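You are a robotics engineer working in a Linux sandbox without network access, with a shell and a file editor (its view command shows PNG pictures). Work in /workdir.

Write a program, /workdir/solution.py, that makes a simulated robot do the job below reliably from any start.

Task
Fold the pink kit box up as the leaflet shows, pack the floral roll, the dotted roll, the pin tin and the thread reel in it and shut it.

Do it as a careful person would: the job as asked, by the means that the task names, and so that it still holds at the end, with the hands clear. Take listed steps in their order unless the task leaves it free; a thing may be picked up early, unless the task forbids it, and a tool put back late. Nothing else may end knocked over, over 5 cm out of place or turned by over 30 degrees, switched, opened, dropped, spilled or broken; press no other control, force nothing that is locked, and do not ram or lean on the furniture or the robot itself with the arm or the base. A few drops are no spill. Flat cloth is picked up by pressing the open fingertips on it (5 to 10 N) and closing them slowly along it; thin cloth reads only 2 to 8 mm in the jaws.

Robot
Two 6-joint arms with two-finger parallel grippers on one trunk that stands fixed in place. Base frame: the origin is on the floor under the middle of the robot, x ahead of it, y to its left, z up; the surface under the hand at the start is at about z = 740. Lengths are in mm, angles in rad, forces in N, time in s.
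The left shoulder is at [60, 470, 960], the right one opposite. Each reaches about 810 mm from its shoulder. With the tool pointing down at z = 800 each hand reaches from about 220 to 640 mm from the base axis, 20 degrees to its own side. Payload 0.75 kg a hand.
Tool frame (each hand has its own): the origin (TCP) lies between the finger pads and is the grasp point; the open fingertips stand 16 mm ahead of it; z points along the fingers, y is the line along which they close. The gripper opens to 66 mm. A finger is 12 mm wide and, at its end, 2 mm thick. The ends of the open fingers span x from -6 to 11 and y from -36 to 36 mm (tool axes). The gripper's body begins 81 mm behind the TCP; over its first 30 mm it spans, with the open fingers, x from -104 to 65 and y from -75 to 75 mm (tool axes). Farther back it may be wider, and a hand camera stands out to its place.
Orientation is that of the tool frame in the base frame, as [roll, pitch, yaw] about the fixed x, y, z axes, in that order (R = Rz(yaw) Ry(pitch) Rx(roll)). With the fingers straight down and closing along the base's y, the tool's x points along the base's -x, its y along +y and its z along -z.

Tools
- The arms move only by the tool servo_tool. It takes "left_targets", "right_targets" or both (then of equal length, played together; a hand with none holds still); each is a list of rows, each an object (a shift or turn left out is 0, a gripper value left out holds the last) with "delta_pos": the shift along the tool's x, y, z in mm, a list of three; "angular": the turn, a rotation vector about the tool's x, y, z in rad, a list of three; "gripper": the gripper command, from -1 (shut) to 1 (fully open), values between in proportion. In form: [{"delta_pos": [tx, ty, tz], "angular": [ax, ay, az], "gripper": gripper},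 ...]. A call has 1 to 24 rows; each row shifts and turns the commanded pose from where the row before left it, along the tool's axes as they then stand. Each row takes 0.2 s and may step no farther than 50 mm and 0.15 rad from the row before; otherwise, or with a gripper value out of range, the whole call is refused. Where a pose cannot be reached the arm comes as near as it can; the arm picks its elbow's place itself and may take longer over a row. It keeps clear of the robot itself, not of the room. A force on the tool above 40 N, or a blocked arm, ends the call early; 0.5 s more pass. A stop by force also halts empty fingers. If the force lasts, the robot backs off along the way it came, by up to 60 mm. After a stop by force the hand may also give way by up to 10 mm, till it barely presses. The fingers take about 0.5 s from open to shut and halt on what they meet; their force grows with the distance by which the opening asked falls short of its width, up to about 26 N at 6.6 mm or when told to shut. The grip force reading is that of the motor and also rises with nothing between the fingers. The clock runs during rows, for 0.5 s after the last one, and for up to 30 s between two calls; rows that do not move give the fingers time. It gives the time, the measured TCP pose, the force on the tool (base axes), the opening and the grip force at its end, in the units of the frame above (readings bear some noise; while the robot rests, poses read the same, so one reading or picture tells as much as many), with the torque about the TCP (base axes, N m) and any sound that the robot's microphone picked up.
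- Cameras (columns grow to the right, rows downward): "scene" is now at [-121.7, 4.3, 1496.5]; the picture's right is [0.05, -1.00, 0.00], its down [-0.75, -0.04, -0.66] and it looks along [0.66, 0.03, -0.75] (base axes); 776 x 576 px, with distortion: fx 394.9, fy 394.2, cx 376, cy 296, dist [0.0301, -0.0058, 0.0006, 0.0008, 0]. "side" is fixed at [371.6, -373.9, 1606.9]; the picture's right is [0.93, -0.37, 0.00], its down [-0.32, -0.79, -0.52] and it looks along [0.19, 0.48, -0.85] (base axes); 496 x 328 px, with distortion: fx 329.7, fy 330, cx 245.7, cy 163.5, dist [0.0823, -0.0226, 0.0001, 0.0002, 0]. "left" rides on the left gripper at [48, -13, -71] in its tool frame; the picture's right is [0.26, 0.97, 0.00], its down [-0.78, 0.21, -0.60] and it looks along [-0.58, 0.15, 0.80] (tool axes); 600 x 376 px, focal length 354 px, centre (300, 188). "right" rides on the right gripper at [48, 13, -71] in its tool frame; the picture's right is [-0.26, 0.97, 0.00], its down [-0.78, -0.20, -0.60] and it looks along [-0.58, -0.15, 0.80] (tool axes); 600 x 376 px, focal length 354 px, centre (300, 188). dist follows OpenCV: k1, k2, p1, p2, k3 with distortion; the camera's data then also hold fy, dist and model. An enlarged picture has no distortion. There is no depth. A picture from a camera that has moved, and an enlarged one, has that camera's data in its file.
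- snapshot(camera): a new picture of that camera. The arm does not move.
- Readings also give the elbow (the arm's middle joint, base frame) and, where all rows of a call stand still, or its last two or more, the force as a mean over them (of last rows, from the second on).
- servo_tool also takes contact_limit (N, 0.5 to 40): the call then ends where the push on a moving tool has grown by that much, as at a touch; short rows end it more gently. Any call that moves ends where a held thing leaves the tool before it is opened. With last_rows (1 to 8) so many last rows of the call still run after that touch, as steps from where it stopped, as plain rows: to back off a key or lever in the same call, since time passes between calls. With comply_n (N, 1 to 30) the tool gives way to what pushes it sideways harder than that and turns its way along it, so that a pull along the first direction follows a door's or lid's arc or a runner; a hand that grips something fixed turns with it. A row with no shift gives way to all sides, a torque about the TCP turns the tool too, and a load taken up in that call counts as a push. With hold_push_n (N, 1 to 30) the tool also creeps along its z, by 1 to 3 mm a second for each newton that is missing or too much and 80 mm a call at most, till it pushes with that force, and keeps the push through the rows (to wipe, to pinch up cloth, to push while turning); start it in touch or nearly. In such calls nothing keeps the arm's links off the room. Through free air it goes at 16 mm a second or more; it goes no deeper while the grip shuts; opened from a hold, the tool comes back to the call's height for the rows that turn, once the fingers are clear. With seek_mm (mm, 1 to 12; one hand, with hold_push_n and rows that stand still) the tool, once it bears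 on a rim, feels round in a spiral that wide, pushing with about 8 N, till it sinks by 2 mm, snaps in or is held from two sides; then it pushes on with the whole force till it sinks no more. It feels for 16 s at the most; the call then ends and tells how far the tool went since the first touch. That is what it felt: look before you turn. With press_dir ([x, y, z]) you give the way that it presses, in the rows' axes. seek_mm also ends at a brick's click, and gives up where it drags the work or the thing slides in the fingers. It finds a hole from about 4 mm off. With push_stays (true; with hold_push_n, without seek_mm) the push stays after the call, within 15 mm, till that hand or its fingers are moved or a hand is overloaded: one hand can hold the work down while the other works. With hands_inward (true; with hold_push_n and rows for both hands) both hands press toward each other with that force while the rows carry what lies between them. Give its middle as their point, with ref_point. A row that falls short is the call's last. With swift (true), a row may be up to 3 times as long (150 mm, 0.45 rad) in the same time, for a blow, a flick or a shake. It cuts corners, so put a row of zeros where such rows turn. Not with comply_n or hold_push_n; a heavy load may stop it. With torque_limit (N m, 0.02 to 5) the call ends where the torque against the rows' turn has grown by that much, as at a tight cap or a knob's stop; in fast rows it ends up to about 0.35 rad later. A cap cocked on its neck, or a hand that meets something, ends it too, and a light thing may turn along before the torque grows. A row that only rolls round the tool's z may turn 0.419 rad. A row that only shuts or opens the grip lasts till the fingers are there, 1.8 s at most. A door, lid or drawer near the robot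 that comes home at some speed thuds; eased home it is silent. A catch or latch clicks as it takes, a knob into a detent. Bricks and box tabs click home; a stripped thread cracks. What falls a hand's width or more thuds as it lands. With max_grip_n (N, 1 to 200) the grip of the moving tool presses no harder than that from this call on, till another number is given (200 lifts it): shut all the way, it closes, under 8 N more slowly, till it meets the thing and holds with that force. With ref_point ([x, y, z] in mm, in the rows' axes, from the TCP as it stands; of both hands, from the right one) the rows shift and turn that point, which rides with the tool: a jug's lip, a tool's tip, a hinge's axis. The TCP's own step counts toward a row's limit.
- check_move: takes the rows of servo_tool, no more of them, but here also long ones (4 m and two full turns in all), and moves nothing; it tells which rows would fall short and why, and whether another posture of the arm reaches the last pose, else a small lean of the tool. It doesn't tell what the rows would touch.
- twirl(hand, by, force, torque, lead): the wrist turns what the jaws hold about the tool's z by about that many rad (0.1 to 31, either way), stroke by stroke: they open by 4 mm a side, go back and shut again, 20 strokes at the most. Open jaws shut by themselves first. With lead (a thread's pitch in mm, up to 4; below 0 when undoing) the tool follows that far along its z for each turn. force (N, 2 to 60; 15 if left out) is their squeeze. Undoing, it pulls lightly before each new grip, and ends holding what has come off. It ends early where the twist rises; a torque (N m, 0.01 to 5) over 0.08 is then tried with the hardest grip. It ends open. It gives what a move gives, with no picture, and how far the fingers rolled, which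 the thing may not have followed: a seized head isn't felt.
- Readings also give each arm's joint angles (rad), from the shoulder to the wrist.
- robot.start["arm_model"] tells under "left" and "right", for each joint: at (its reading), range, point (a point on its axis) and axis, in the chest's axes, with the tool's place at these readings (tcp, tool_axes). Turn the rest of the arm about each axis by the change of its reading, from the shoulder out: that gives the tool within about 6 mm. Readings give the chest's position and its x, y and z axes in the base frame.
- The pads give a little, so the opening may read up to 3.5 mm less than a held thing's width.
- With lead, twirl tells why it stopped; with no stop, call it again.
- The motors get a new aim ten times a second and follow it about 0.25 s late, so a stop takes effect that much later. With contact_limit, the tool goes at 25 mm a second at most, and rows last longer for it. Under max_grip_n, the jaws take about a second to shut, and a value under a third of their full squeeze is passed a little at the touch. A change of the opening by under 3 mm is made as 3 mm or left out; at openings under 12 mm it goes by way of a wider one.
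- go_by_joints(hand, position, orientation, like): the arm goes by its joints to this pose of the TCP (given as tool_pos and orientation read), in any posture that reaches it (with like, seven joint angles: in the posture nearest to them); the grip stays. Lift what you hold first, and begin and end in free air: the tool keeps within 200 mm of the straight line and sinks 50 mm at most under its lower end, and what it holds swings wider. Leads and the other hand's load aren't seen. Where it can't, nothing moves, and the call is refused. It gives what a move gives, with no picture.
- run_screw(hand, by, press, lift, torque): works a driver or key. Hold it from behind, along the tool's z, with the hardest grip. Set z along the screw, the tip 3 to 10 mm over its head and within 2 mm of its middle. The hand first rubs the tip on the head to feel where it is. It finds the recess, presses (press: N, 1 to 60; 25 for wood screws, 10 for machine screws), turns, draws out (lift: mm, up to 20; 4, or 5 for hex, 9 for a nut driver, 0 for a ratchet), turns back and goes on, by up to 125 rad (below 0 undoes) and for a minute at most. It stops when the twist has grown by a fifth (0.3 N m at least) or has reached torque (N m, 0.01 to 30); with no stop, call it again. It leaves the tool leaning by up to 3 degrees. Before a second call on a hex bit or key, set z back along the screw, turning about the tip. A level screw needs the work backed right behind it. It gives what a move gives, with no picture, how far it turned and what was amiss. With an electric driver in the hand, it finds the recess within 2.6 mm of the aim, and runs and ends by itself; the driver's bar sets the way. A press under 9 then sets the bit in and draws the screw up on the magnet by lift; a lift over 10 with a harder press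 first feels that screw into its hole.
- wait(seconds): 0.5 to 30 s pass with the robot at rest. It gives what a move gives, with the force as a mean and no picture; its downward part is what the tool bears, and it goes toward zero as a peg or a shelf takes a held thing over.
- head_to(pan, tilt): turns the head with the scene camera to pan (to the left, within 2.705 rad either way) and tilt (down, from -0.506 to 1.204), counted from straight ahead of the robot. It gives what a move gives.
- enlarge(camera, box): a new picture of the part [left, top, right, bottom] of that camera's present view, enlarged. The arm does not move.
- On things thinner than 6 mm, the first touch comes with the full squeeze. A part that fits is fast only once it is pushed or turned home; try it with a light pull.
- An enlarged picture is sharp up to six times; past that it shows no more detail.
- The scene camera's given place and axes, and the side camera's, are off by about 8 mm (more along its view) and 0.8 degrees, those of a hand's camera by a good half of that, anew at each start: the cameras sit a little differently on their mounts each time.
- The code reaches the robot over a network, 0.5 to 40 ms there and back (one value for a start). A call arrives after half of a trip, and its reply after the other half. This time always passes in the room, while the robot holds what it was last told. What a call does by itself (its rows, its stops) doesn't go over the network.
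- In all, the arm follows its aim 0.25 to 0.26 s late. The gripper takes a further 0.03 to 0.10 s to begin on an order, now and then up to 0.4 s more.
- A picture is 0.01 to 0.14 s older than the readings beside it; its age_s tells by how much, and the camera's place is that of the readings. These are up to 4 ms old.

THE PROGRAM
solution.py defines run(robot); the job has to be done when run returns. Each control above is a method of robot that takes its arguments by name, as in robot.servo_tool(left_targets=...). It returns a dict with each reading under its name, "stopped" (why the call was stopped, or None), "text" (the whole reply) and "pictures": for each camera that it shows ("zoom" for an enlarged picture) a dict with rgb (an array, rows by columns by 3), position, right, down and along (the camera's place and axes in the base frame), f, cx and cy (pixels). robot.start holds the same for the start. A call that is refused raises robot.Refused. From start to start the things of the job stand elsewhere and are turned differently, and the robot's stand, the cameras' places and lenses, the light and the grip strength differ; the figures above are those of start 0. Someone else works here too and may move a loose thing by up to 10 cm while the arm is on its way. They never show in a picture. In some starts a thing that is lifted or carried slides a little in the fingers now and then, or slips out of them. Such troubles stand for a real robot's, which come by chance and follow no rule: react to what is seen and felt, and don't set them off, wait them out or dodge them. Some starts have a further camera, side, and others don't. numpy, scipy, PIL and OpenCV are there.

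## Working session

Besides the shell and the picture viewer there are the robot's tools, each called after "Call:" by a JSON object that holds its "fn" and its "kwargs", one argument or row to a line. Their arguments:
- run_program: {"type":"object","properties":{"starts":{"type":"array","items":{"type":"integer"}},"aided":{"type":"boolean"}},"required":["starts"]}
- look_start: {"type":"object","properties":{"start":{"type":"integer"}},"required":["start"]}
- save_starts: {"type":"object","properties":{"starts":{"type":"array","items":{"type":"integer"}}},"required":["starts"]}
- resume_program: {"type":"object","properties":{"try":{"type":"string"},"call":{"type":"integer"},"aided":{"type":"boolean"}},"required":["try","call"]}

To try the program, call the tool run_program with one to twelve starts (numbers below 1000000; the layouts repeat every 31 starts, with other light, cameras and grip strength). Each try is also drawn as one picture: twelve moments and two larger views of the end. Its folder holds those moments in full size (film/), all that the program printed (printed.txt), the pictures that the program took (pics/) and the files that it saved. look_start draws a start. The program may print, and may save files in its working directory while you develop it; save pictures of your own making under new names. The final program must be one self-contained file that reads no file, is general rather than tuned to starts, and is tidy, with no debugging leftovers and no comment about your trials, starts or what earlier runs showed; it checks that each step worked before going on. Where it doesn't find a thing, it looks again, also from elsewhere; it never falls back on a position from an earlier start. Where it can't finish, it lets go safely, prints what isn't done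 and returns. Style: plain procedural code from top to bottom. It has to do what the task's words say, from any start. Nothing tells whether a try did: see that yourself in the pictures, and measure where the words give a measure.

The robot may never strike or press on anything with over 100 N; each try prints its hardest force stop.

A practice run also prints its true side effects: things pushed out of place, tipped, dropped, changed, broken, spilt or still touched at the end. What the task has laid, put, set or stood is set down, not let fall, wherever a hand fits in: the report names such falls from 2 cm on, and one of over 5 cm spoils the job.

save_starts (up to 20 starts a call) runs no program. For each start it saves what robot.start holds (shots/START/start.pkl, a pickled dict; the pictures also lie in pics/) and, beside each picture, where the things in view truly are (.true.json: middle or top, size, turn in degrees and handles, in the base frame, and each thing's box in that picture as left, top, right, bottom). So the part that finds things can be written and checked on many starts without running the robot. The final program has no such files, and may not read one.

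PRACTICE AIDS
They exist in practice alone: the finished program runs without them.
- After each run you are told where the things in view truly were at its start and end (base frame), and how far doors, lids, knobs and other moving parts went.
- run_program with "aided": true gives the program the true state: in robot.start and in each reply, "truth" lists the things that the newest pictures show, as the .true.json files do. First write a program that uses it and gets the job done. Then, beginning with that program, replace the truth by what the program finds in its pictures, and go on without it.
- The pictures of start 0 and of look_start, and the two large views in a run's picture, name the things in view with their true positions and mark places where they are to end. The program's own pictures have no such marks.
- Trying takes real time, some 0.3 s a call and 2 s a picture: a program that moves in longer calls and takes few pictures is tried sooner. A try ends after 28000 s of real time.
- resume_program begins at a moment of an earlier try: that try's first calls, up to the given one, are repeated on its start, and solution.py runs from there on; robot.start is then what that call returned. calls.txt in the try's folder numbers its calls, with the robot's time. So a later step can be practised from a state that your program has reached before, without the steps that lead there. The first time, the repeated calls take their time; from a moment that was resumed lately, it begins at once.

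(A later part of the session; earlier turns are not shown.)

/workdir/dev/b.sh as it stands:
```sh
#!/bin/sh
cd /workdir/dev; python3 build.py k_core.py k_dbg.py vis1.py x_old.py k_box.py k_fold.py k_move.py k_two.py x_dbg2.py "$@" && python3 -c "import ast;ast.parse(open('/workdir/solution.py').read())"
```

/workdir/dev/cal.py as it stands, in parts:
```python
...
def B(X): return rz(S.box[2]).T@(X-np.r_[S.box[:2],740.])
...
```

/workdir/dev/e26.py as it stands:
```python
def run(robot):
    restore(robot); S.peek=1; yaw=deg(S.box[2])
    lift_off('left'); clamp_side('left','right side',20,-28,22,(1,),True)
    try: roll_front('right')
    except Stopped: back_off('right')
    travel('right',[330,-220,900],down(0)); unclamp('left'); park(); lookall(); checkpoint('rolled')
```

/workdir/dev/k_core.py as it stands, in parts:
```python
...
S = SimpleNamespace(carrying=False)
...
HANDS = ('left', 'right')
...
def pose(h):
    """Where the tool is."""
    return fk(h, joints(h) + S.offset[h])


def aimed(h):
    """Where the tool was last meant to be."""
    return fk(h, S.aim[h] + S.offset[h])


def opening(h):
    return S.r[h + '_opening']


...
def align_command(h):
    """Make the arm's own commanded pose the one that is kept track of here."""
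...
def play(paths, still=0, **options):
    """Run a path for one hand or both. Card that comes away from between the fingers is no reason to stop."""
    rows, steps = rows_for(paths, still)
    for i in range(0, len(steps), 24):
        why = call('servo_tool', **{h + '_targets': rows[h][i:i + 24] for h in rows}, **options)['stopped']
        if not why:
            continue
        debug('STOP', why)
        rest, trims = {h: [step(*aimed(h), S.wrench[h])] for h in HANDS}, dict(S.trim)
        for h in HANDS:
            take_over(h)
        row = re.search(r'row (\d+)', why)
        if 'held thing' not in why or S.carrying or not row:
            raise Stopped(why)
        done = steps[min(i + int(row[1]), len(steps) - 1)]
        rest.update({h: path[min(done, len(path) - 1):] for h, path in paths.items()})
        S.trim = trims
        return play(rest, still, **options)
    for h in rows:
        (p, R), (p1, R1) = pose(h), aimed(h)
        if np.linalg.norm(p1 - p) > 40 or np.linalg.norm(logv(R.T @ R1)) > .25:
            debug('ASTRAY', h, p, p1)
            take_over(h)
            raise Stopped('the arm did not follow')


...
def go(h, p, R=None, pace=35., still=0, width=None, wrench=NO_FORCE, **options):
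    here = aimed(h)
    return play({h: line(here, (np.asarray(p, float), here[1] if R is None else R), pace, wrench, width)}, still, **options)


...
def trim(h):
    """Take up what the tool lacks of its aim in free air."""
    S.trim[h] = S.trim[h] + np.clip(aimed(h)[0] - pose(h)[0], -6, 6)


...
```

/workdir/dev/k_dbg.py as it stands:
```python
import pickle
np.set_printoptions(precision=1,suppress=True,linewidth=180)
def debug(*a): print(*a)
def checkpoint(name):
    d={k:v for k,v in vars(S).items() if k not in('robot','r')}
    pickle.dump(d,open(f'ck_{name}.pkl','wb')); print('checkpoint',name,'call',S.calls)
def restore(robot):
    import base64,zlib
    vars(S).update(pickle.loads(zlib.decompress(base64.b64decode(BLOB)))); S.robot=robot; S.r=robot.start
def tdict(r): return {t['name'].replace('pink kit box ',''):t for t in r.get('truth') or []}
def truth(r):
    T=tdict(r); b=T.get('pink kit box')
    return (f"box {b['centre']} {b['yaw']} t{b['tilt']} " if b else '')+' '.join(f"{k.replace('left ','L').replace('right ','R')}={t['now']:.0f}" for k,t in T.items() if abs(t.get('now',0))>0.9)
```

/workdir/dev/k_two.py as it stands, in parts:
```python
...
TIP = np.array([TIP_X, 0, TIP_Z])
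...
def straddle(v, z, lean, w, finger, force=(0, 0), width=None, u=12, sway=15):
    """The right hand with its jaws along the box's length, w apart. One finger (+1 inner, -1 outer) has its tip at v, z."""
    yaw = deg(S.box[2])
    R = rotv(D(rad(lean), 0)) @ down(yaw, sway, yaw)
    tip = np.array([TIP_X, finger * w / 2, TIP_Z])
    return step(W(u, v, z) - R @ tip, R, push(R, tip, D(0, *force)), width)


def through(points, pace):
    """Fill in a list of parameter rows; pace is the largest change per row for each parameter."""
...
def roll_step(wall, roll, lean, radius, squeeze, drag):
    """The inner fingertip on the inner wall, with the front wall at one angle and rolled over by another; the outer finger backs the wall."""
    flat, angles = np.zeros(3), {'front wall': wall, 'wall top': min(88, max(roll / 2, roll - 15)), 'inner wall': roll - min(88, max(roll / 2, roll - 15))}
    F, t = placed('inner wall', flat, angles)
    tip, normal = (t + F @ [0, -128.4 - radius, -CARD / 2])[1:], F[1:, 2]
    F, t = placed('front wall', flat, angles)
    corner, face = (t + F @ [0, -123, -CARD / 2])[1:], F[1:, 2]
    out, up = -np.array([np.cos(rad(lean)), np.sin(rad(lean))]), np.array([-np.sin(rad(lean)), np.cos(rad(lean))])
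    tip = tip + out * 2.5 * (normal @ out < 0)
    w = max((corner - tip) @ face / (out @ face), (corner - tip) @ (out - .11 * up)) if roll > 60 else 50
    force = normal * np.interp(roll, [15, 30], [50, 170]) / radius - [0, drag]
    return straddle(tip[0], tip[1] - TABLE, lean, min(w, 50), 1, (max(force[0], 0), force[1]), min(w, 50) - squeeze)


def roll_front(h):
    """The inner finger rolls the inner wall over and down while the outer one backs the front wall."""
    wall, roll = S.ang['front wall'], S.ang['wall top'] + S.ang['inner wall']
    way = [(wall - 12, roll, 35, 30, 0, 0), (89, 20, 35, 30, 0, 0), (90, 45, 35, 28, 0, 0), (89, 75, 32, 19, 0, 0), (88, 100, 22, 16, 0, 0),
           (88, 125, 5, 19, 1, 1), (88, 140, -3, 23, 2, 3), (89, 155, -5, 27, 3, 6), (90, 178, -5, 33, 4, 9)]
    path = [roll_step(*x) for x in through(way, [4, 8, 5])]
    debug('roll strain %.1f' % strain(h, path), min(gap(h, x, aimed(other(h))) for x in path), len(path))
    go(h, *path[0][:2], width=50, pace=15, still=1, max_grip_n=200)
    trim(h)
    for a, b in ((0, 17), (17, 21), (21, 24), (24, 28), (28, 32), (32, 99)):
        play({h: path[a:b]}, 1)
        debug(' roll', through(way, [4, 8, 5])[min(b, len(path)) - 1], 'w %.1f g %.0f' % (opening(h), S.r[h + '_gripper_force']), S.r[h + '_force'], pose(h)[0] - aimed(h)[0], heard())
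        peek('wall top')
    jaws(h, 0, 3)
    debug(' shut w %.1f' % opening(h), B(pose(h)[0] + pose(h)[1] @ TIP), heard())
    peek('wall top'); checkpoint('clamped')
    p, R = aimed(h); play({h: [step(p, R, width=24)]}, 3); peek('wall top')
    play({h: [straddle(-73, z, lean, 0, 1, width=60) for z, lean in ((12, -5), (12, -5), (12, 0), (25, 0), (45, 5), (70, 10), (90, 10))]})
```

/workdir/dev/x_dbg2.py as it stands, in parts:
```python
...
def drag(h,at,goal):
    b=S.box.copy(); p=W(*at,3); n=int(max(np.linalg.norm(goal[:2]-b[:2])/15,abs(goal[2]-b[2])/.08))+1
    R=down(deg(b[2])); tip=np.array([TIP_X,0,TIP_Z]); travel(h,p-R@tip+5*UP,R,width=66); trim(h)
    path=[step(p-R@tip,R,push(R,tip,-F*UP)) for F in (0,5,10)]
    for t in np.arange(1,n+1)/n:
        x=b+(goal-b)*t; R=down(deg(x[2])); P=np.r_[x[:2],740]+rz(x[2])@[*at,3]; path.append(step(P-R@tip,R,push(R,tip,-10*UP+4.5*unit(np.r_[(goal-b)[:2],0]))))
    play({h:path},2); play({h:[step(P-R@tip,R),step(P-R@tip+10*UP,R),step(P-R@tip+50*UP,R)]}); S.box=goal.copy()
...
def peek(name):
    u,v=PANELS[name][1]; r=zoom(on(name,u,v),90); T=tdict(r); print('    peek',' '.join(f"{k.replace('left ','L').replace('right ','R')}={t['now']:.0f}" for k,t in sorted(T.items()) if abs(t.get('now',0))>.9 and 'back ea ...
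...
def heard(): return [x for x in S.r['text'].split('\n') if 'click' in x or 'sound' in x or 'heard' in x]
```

```bash
cd /workdir/dev
python3 - <<'E'
s=open('k_two.py').read()
i=s.index("    way = [(wall - 12")
s=s[:i]+"""    way = [(wall - 12, roll, 35, 30, 0, 0), (89, 20, 35, 30, 0, 0), (90, 45, 35, 28, 0, 0), (89, 75, 32, 19, 0, 0), (88, 100, 22, 16, 0, 0),
           (88, 112, 15, 16, 0, 0), (88, 118, 8, 32, 0, 0), (88, 138, -3, 37, 1, 0), (89, 152, -4, 37, 2, 0)]
    path = [roll_step(*x) for x in through(way, [4, 8, 5, 5])]
    go(h, *path[0][:2], width=50, pace=15, still=1, max_grip_n=200)
    trim(h)
    note = lambda: (debug(' w %.1f g %.0f' % (opening(h), S.r[h + '_gripper_force']), S.r[h + '_force'], pose(h)[0] - aimed(h)[0], B(pose(h)[0] + pose(h)[1] @ TIP), heard()), peek('wall top'))
    play({h: path}, 1)
    note()
    play({h: [straddle(-78.5, 14.5, -4, w, -1, (4, 2), max(0, w - 7)) for w in (26, 22, 18, 14, 10, 7)]}, 3)
    note(); checkpoint('clamped')
    play({h: [straddle(-78.5, 12, -4, 10, -1, (4, -f)) for f in (0, 6, 12, 16)]}, 3, max_grip_n=11)
    note()
    play({h: [straddle(-78.5, 10, -4, 10, -1, width=20)]}, 4, max_grip_n=200)
    note()
    play({h: [straddle(-73, z, lean, 0, 1, width=60) for z, lean in ((12, -5), (12, -5), (12, 0), (25, 0), (45, 5), (70, 10), (90, 10))]})
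"""
open('k_two.py','w').write(s)
E
./b.sh e26.py ck_raised.pkl
```

```text
(no output)
```

Call:
{"fn": "resume_program", "kwargs": {
  "try": "runs/036_start23",
  "call": 199,
  "aided": true
}}

```text
start 23: the program ran to its end; ended at 500 s after 26 calls; force stops 0; side effects: none; picture: runs/042_start23/film.png
truly, at the start (base frame, mm): pink kit box middle [433.0, 218.0, 741.0], turned -5.0 degrees; floral roll middle [382.0, -68.0, 754.0], turned -16.0 degrees; pink kit box inside top [433.0, 220.0, 743.0], turned -5.0 degrees; dotted roll middle [484.0, -190.0, 754.0], turned 75.0 degrees; pin tin middle [279.0, -169.0, 750.0], turned -100.0 degrees; thread reel middle [299.0, -107.0, 757.0], turned 174.0 degrees; pink kit box left front ear middle [301.0, 127.0, 741.0], turned to -0.0 degrees (shut 90.0, open 0.0); pink kit box inner wall middle [421.0, 68.0, 741.0], turned to 0.0 degrees (shut 90.0, open 0.0); pink kit box left side middle [309.0, 228.0, 741.0], turned to 0.0 degrees (shut 90.0, open 0.0); pink kit box wall top middle [423.0, 94.0, 741.0], turned to -0.0 degrees (shut 90.0, open 0.0); pink kit box front wall middle [425.0, 119.0, 741.0], turned to -0.0 degrees (shut 90.0, open 0.0); pink kit box left back ear middle [317.0, 327.0, 741.0], turned to 0.0 degrees (shut 90.0, open 0.0); pink kit box right front ear middle [548.0, 107.0, 741.0], turned to -0.0 degrees (shut 90.0, open 0.0); pink kit box back wall middle [440.0, 317.0, 741.0], turned to -0.0 degrees (shut 90.0, open 0.0)
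truly, at the end (base frame, mm): pink kit box middle [388.0, 69.0, 742.0], turned 0.0 degrees; floral roll middle [560.0, -202.0, 754.0], turned 0.0 degrees; pink kit box inside top [388.0, 71.0, 743.0], turned 0.0 degrees; dotted roll middle [472.0, -190.0, 754.0], turned 76.0 degrees; pin tin middle [279.0, -169.0, 750.0], turned -100.0 degrees; thread reel middle [326.0, -254.0, 757.0], turned 173.0 degrees; pink kit box lid flap middle [387.0, 352.0, 741.0], turned to 0.0 degrees (shut 90.0, open 0.0); pink kit box left lid wing middle [273.0, 265.0, 742.0], turned to 0.0 degrees (shut 90.0, open 0.0); pink kit box lid middle [387.0, 263.0, 742.0], turned to -0.0 degrees (shut 90.0, open 0.0); pink kit box wall top middle [388.0, -34.0, 781.0], turned to 39.2 degrees (shut 90.0, open 0.0); pink kit box left back ear middle [308.0, 141.0, 767.0], turned to 93.0 degrees (shut 90.0, open 0.0); pink kit box back wall middle [387.0, 169.0, 742.0], turned to -0.0 degrees (shut 90.0, open 0.0); pink kit box inner wall middle [388.0, -14.0, 794.0], turned to 62.8 degrees (shut 90.0, open 0.0); pink kit box right lid wing middle [501.0, 266.0, 742.0], turned to 0.0 degrees (shut 90.0, open 0.0); pink kit box front wall middle [388.0, -21.0, 760.0], turned to 53.4 degrees (shut 90.0, open 0.0); pink kit box left front ear middle [311.0, -5.0, 768.0], turned to 88.5 degrees (shut 90.0, open 0.0)
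truly, parts that move: pink kit box left front ear turns from 90 (shut) to 0 (open) degrees: -0 at the start, -0 to 98.3 on the way, 88.5 at the end; pink kit box inner wall turns from 90 (shut) to 0 (open) degrees: 0 at the start, 0 to 112.2 on the way, 62.8 at the end; pink kit box left side turns from 90 (shut) to 0 (open) degrees: 0 at the start, 0 to 88.2 on the way, 81.6 at the end; pink kit box wall top turns from 90 (shut) to 0 (open) degrees: -0 at the start, -0 to 72.1 on the way, 39.2 at the end; pink kit box front wall turns from 90 (shut) to 0 (open) degrees: -0 at the start, -0 to 90.6 on the way, 53.4 at the end; pink kit box left back ear turns from 90 (shut) to 0 (open) degrees: 0 at the start, 0 to 93.1 on the way, 93 at the end; pink kit box right front ear turns from 90 (shut) to 0 (open) degrees: -0 at the start, -0 to 93.9 on the way, 89.6 at the end; pink kit box back wall turns from 90 (shut) to 0 (open) degrees: -0 at the start, -0 to 0.1 on the way, -0 at the end
clamp strain 1.9
  w 1.7
STOP stopped in row 14 (right hand): the held thing left the tool; the commanded pose is now the measured one
 w 25.3 g 4 [-3.1, -5.2, 0.4] [ 1.7 -0.7  5. ] [ 13.7 -65.5  21.1] []
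    peek front wall=89 inner wall=82 Lfront ear=91 Lside=88 Rfront ear=93 Rside=92 wall top=72 [384.0, 65.0, 741.0]
 w 8.9 g 15 [6.0, 7.8, -9.5] [2.8 7.  7.9] [ 15.2 -67.7  22.1] []
    peek front wall=90 inner wall=112 Lfront ear=90 Lside=88 Rfront ear=90 Rside=92 wall top=68 [387.0, 71.0, 742.0]
checkpoint clamped call 213
 w 8.7 g 16 [-2.5, -9.4, 18.7] [ 3.2  5.3 10.2] [ 15.4 -67.9  21.9] []
    peek front wall=90 inner wall=112 Lfront ear=90 Lside=88 Rfront ear=90 Rside=92 wall top=68 [387.0, 71.0, 741.0]
 w 20.1 g 1 [-1.4, -1.1, 1.7] [-2.1  7.8  4.6] [ 10.1 -65.4  14.2] []
    peek front wall=89 inner wall=105 Lfront ear=90 Lside=88 Rfront ear=90 Rside=92 wall top=64 [387.0, 71.0, 741.0]
box 388 69 -0.1 Lside=80 Lback ear=93 Lfront ear=88 front wall=53 wall top=39 inner wall=63 Rside=80 Rback ear=95
checkpoint rolled call 225
```

```bash
cd /workdir/dev
python3 - <<'E'
s=open('k_core.py').read()
s=s.replace("""        S.trim = trims
        return play""","""        for h in HANDS:
            align_command(h)
        S.trim = trims
        return play""")
open('k_core.py','w').write(s)
s=open('k_two.py').read()
i=s.index("    way = [(wall - 12")
s=s[:i]+"""    over = [(wall - 12, roll, 35, 30, 0, 0), (89, 20, 35, 30, 0, 0), (90, 45, 35, 26, 0, 0), (89, 75, 32, 14, 0, 0), (89, 108, 25, 10, 0, 0)]
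    around = [(89, 108, 25, 10, 0, 0), (89, 112, 15, 32, 0, 0), (89, 135, -2, 36, 3, 0), (89, 150, -3, 37, 3, 0)]
    over, around = ([roll_step(*x) for x in through(way, [5, 8, 5, 5])] for way in (over, around))
    go(h, *over[0][:2], width=50, pace=15, still=1, max_grip_n=200)
    trim(h)
    note = lambda: (debug(' w %.1f g %.0f' % (opening(h), S.r[h + '_gripper_force']), S.r[h + '_force'], pose(h)[0] - aimed(h)[0], B(pose(h)[0] + pose(h)[1] @ TIP), heard()), peek('wall top'))
    play({h: over}, 3)
    note()
    play({h: around}, 1)
    note(); checkpoint('around')
    play({h: [straddle(-78.5, 13.5, lean, w, -1, (2, 2), max(0, w - 8)) for w, lean in ((26, -3), (22, -2), (18, 0), (14, 2), (10, 4), (8, 4))]}, 3)
    note()
    play({h: [straddle(-78.5, 13.5, 0, 10, -1, (2, -4))]}, 4, max_grip_n=6)
    note()
    play({h: [straddle(-78.5, 13.5, 0, 10, -1, width=20)]}, 4, max_grip_n=200)
    note()
    play({h: [straddle(-73, z, lean, 0, 1, width=60) for z, lean in ((12, 0), (12, 0), (12, 0), (25, 0), (45, 5), (70, 10), (90, 10))]})
"""
s=s.replace("np.interp(roll, [15, 30], [50, 170]) / radius","np.interp(roll, [15, 30], [50, 170]) / max(radius, 12)")
open('k_two.py','w').write(s)
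E
./b.sh e26.py ck_raised.pkl
```

```text
(no output)
```

Call:
{"fn": "resume_program", "kwargs": {
  "try": "runs/036_start23",
  "call": 199,
  "aided": true
}}

```text
start 23: the program ran to its end; ended at 502 s after 30 calls; force stops 0; side effects: none; picture: runs/043_start23/film.png
truly, at the start (base frame, mm): pink kit box middle [433.0, 218.0, 741.0], turned -5.0 degrees; floral roll middle [382.0, -68.0, 754.0], turned -16.0 degrees; pink kit box inside top [433.0, 220.0, 743.0], turned -5.0 degrees; dotted roll middle [484.0, -190.0, 754.0], turned 75.0 degrees; pin tin middle [279.0, -169.0, 750.0], turned -100.0 degrees; thread reel middle [299.0, -107.0, 757.0], turned 174.0 degrees; pink kit box left front ear middle [301.0, 127.0, 741.0], turned to -0.0 degrees (shut 90.0, open 0.0); pink kit box inner wall middle [421.0, 68.0, 741.0], turned to 0.0 degrees (shut 90.0, open 0.0); pink kit box left side middle [309.0, 228.0, 741.0], turned to 0.0 degrees (shut 90.0, open 0.0); pink kit box wall top middle [423.0, 94.0, 741.0], turned to -0.0 degrees (shut 90.0, open 0.0); pink kit box front wall middle [425.0, 119.0, 741.0], turned to -0.0 degrees (shut 90.0, open 0.0); pink kit box left back ear middle [317.0, 327.0, 741.0], turned to 0.0 degrees (shut 90.0, open 0.0); pink kit box right front ear middle [548.0, 107.0, 741.0], turned to -0.0 degrees (shut 90.0, open 0.0); pink kit box back wall middle [440.0, 317.0, 741.0], turned to -0.0 degrees (shut 90.0, open 0.0)
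truly, at the end (base frame, mm): pink kit box middle [384.0, 66.0, 742.0], turned 1.0 degrees; floral roll middle [560.0, -202.0, 754.0], turned 0.0 degrees; pink kit box inside top [384.0, 67.0, 743.0], turned 1.0 degrees; dotted roll middle [472.0, -190.0, 754.0], turned 76.0 degrees; pin tin middle [279.0, -169.0, 750.0], turned -100.0 degrees; thread reel middle [326.0, -254.0, 757.0], turned 173.0 degrees; pink kit box lid flap middle [379.0, 349.0, 741.0], turned to 0.0 degrees (shut 90.0, open 0.0); pink kit box lid middle [380.0, 259.0, 742.0], turned to -0.0 degrees (shut 90.0, open 0.0); pink kit box left lid wing middle [266.0, 260.0, 742.0], turned to 0.0 degrees (shut 90.0, open 0.0); pink kit box wall top middle [385.0, -37.0, 781.0], turned to 54.6 degrees (shut 90.0, open 0.0); pink kit box left back ear middle [303.0, 136.0, 767.0], turned to 93.0 degrees (shut 90.0, open 0.0); pink kit box back wall middle [382.0, 165.0, 742.0], turned to 0.0 degrees (shut 90.0, open 0.0); pink kit box right lid wing middle [494.0, 264.0, 742.0], turned to 0.0 degrees (shut 90.0, open 0.0); pink kit box inner wall middle [385.0, -15.0, 792.0], turned to 51.2 degrees (shut 90.0, open 0.0); pink kit box front wall middle [385.0, -24.0, 760.0], turned to 53.5 degrees (shut 90.0, open 0.0); pink kit box left front ear middle [308.0, -10.0, 768.0], turned to 88.3 degrees (shut 90.0, open 0.0)
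truly, parts that move: pink kit box left front ear turns from 90 (shut) to 0 (open) degrees: -0 at the start, -0 to 101.6 on the way, 88.3 at the end; pink kit box inner wall turns from 90 (shut) to 0 (open) degrees: 0 at the start, 0 to 95.8 on the way, 51.2 at the end; pink kit box left side turns from 90 (shut) to 0 (open) degrees: 0 at the start, 0 to 90.2 on the way, 81.6 at the end; pink kit box wall top turns from 90 (shut) to 0 (open) degrees: -0 at the start, -0 to 97.5 on the way, 54.6 at the end; pink kit box front wall turns from 90 (shut) to 0 (open) degrees: -0 at the start, -0 to 90.4 on the way, 53.5 at the end; pink kit box left back ear turns from 90 (shut) to 0 (open) degrees: 0 at the start, 0 to 93.1 on the way, 93 at the end; pink kit box right front ear turns from 90 (shut) to 0 (open) degrees: -0 at the start, -0 to 93.8 on the way, 89.6 at the end; pink kit box back wall turns from 90 (shut) to 0 (open) degrees: -0 at the start, -0 to -0 on the way, 0 at the end
clamp strain 1.9
  w 1.7
 w 23.8 g 11 [-1.6, -1.1, 19.2] [-1.2  1.8  4.9] [ 10.9 -67.7  46. ] []
    peek front wall=90 inner wall=23 Lfront ear=101 Lside=87 Rfront ear=94 Rside=92 wall top=72 [383.0, 65.0, 741.0]
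STOP stopped in row 13 (right hand): the held thing left the tool; the commanded pose is now the measured one
 w 26.0 g 4 [-1.4, -1.9, 6.9] [-0.5  0.   2.2] [ 11.4 -64.2  18.8] []
    peek front wall=90 inner wall=54 Lfront ear=91 Lside=90 Rfront ear=92 Rside=92 wall top=98 [383.0, 66.0, 741.0]
checkpoint around call 215
 w 13.1 g 30 [-4.3, -5.6, 2.5] [-0.7  4.5  5.8] [ 11.4 -69.9  19.6] []
    peek front wall=89 inner wall=96 Lfront ear=90 Lside=88 Rfront ear=90 Rside=92 wall top=75 [383.0, 66.0, 741.0]
 w 14.2 g 7 [-5.2, -8.9, 12.0] [-0.4  3.6  5.8] [ 11.7 -69.8  19.3] []
    peek front wall=89 inner wall=96 Lfront ear=90 Lside=88 Rfront ear=90 Rside=92 wall top=75 [383.0, 66.0, 741.0]
 w 20.7 g 2 [-2.8, -3.8, 1.2] [-1.3  4.3  0.4] [ 10.8 -69.   13.9] []
    peek front wall=88 inner wall=90 Lfront ear=90 Lside=88 Rfront ear=90 Rside=92 wall top=76 [384.0, 66.0, 741.0]
box 384 66 0.6 Lside=80 Lback ear=93 Lfront ear=88 front wall=54 wall top=55 inner wall=51 Rside=80 Rback ear=95
checkpoint rolled call 229
```

```bash
cd /workdir/dev; cp ../runs/043_start23/ck_around.pkl .
cat > e27.py <<'E'
def run(robot):
    restore(robot); h='right'
    note = lambda: (debug(' w %.1f g %.0f' % (opening(h), S.r[h + '_gripper_force']), S.r[h + '_force'], pose(h)[0] - aimed(h)[0], B(pose(h)[0] + pose(h)[1] @ TIP), heard()), peek('wall top'))
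    play({h: [straddle(-78.5, 10, lean, w, -1, (2, -3), None) for w, lean in ((26, -5), (26, -7))]}, 2); note()
    play({h: [straddle(-78.5, 10, -7, w, -1, (2, 0), max(0, w - 8)) for w in (22,18,15,8)]}, 2); note()
    for lean in (-2,3,8):
        play({h: [straddle(-78.5, 10, lean, 11, -1, (2, 4),0)]}, 2); note()
    for lean in (0,-7):
        play({h: [straddle(-78.5, 10, lean, 10, -1, (2, -4),0)]}, 2); note()
    play({h: [straddle(-78.5, 10, 0, 10, -1, (2, -4))]}, 4, max_grip_n=6); note()
    play({h: [straddle(-78.5, 10, 0, 10, -1, width=20)]}, 4, max_grip_n=200); note()
E
./b.sh e27.py ck_around.pkl
```

```text
(no output)
```

Call:
{"fn": "resume_program", "kwargs": {
  "try": "runs/043_start23",
  "call": 215,
  "aided": true
}}

```text
start 23: the program ran to its end; ended at 498 s after 18 calls; force stops 0; side effects: kit box is still touched; kit box right side is still touched; picture: runs/044_start23/film.png
truly, at the start (base frame, mm): pink kit box middle [433.0, 218.0, 741.0], turned -5.0 degrees; floral roll middle [382.0, -68.0, 754.0], turned -16.0 degrees; pink kit box inside top [433.0, 220.0, 743.0], turned -5.0 degrees; dotted roll middle [484.0, -190.0, 754.0], turned 75.0 degrees; pin tin middle [279.0, -169.0, 750.0], turned -100.0 degrees; thread reel middle [299.0, -107.0, 757.0], turned 174.0 degrees; pink kit box left front ear middle [301.0, 127.0, 741.0], turned to -0.0 degrees (shut 90.0, open 0.0); pink kit box inner wall middle [421.0, 68.0, 741.0], turned to 0.0 degrees (shut 90.0, open 0.0); pink kit box left side middle [309.0, 228.0, 741.0], turned to 0.0 degrees (shut 90.0, open 0.0); pink kit box wall top middle [423.0, 94.0, 741.0], turned to -0.0 degrees (shut 90.0, open 0.0); pink kit box front wall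 middle [425.0, 119.0, 741.0], turned to -0.0 degrees (shut 90.0, open 0.0); pink kit box left back ear middle [317.0, 327.0, 741.0], turned to 0.0 degrees (shut 90.0, open 0.0); pink kit box right front ear middle [548.0, 107.0, 741.0], turned to -0.0 degrees (shut 90.0, open 0.0); pink kit box back wall middle [440.0, 317.0, 741.0], turned to -0.0 degrees (shut 90.0, open 0.0)
truly, at the end (base frame, mm): pink kit box middle [384.0, 67.0, 741.0], turned 1.0 degrees; floral roll middle [560.0, -202.0, 754.0], turned 0.0 degrees; pink kit box inside top [384.0, 68.0, 743.0], turned 1.0 degrees; dotted roll middle [472.0, -190.0, 754.0], turned 76.0 degrees; pin tin middle [279.0, -169.0, 750.0], turned -100.0 degrees; thread reel middle [326.0, -254.0, 757.0], turned 173.0 degrees; pink kit box front wall middle [385.0, -10.0, 764.0], turned to 89.8 degrees (shut 90.0, open 0.0); pink kit box inner wall middle [385.0, -3.0, 767.0], turned to 108.4 degrees (shut 90.0, open 0.0); pink kit box wall top middle [385.0, -7.0, 788.0], turned to 70.2 degrees (shut 90.0, open 0.0); pink kit box right side middle [485.0, 68.0, 764.0], turned to 91.9 degrees (shut 90.0, open 0.0); pink kit box right back ear middle [458.0, 138.0, 763.0], turned to 95.2 degrees (shut 90.0, open 0.0); pink kit box right front ear middle [457.0, -6.0, 763.0], turned to 89.6 degrees (shut 90.0, open 0.0); pink kit box left front ear middle [311.0, -8.0, 765.0], turned to 89.6 degrees (shut 90.0, open 0.0); pink kit box back wall middle [383.0, 166.0, 741.0], turned to 0.0 degrees (shut 90.0, open 0.0); pink kit box left side middle [282.0, 65.0, 764.0], turned to 88.3 degrees (shut 90.0, open 0.0); pink kit box right lid wing middle [495.0, 264.0, 742.0], turned to 0.0 degrees (shut 90.0, open 0.0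)
truly, parts that move: pink kit box left front ear turns from 90 (shut) to 0 (open) degrees: -0 at the start, -0 to 101.6 on the way, 89.6 at the end; pink kit box inner wall turns from 90 (shut) to 0 (open) degrees: 0 at the start, 0 to 112.4 on the way, 108.4 at the end; pink kit box left side turns from 90 (shut) to 0 (open) degrees: 0 at the start, 0 to 90.2 on the way, 88.3 at the end; pink kit box wall top turns from 90 (shut) to 0 (open) degrees: -0 at the start, -0 to 97.8 on the way, 70.2 at the end; pink kit box front wall turns from 90 (shut) to 0 (open) degrees: -0 at the start, -0 to 90.5 on the way, 89.8 at the end; pink kit box left back ear turns from 90 (shut) to 0 (open) degrees: 0 at the start, 0 to 93.1 on the way, 93 at the end; pink kit box right front ear turns from 90 (shut) to 0 (open) degrees: -0 at the start, -0 to 93.8 on the way, 89.6 at the end; pink kit box back wall turns from 90 (shut) to 0 (open) degrees: -0 at the start, -0 to -0 on the way, 0 at the end
 w 27.0 g 7 [-7.0, -13.6, 10.2] [1.4 1.2 5.1] [ 13.5 -64.3  13.5] []
    peek front wall=90 inner wall=58 Lfront ear=91 Lside=90 Rfront ear=92 Rside=92 wall top=98 [383.0, 66.0, 741.0]
 w 9.1 g 33 [-1.3, -2.2, 5.6] [1.5 2.2 4.9] [ 13.5 -72.4  14.4] []
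    peek front wall=90 inner wall=110 Lfront ear=90 Lside=90 Rfront ear=90 Rside=92 wall top=70 [383.0, 66.0, 741.0]
 w 8.4 g 33 [-0.4, 0.7, -2.1] [1.6 1.2 4.7] [ 13.6 -71.9  14.6] []
    peek front wall=90 inner wall=111 Lfront ear=90 Lside=90 Rfront ear=90 Rside=92 wall top=69 [384.0, 66.0, 741.0]
 w 8.4 g 33 [0.7, -0.1, -1.5] [1.5 1.6 4.7] [ 13.5 -71.6  14.9] []
    peek front wall=90 inner wall=112 Lfront ear=90 Lside=90 Rfront ear=90 Rside=92 wall top=68 [384.0, 66.0, 741.0]
 w 9.3 g 33 [1.3, 0.4, -1.0] [1.1 2.3 4.7] [ 13.2 -71.   15.5] []
    peek front wall=90 inner wall=112 Lfront ear=90 Lside=90 Rfront ear=90 Rside=92 wall top=68 [384.0, 67.0, 741.0]
 w 8.2 g 32 [-4.9, -10.0, 11.7] [1.7 1.7 4.9] [ 13.7 -71.8  14.9] []
    peek front wall=90 inner wall=110 Lfront ear=90 Lside=90 Rfront ear=90 Rside=92 wall top=70 [384.0, 67.0, 741.0]
 w 9.1 g 33 [-8.1, -13.5, 14.4] [2.1 1.2 4.9] [ 14.  -72.3  14.2] []
    peek front wall=90 inner wall=109 Lfront ear=90 Lside=90 Rfront ear=90 Rside=92 wall top=71 [384.0, 67.0, 741.0]
 w 9.1 g 4 [3.5, 2.6, 4.9] [ 2.3  1.5 -3.1] [ 14.3 -72.1   6.9] []
    peek front wall=90 inner wall=110 Lfront ear=90 Lside=88 Rfront ear=90 Rside=92 wall top=70 [384.0, 67.0, 741.0]
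 w 20.1 g 0 [1.1, 4.8, 2.0] [ 0.6  1.7 -4.6] [ 12.5 -71.8   5.4] []
    peek front wall=90 inner wall=108 Lfront ear=90 Lside=88 Rfront ear=90 Rside=92 wall top=70 [384.0, 67.0, 741.0]
```

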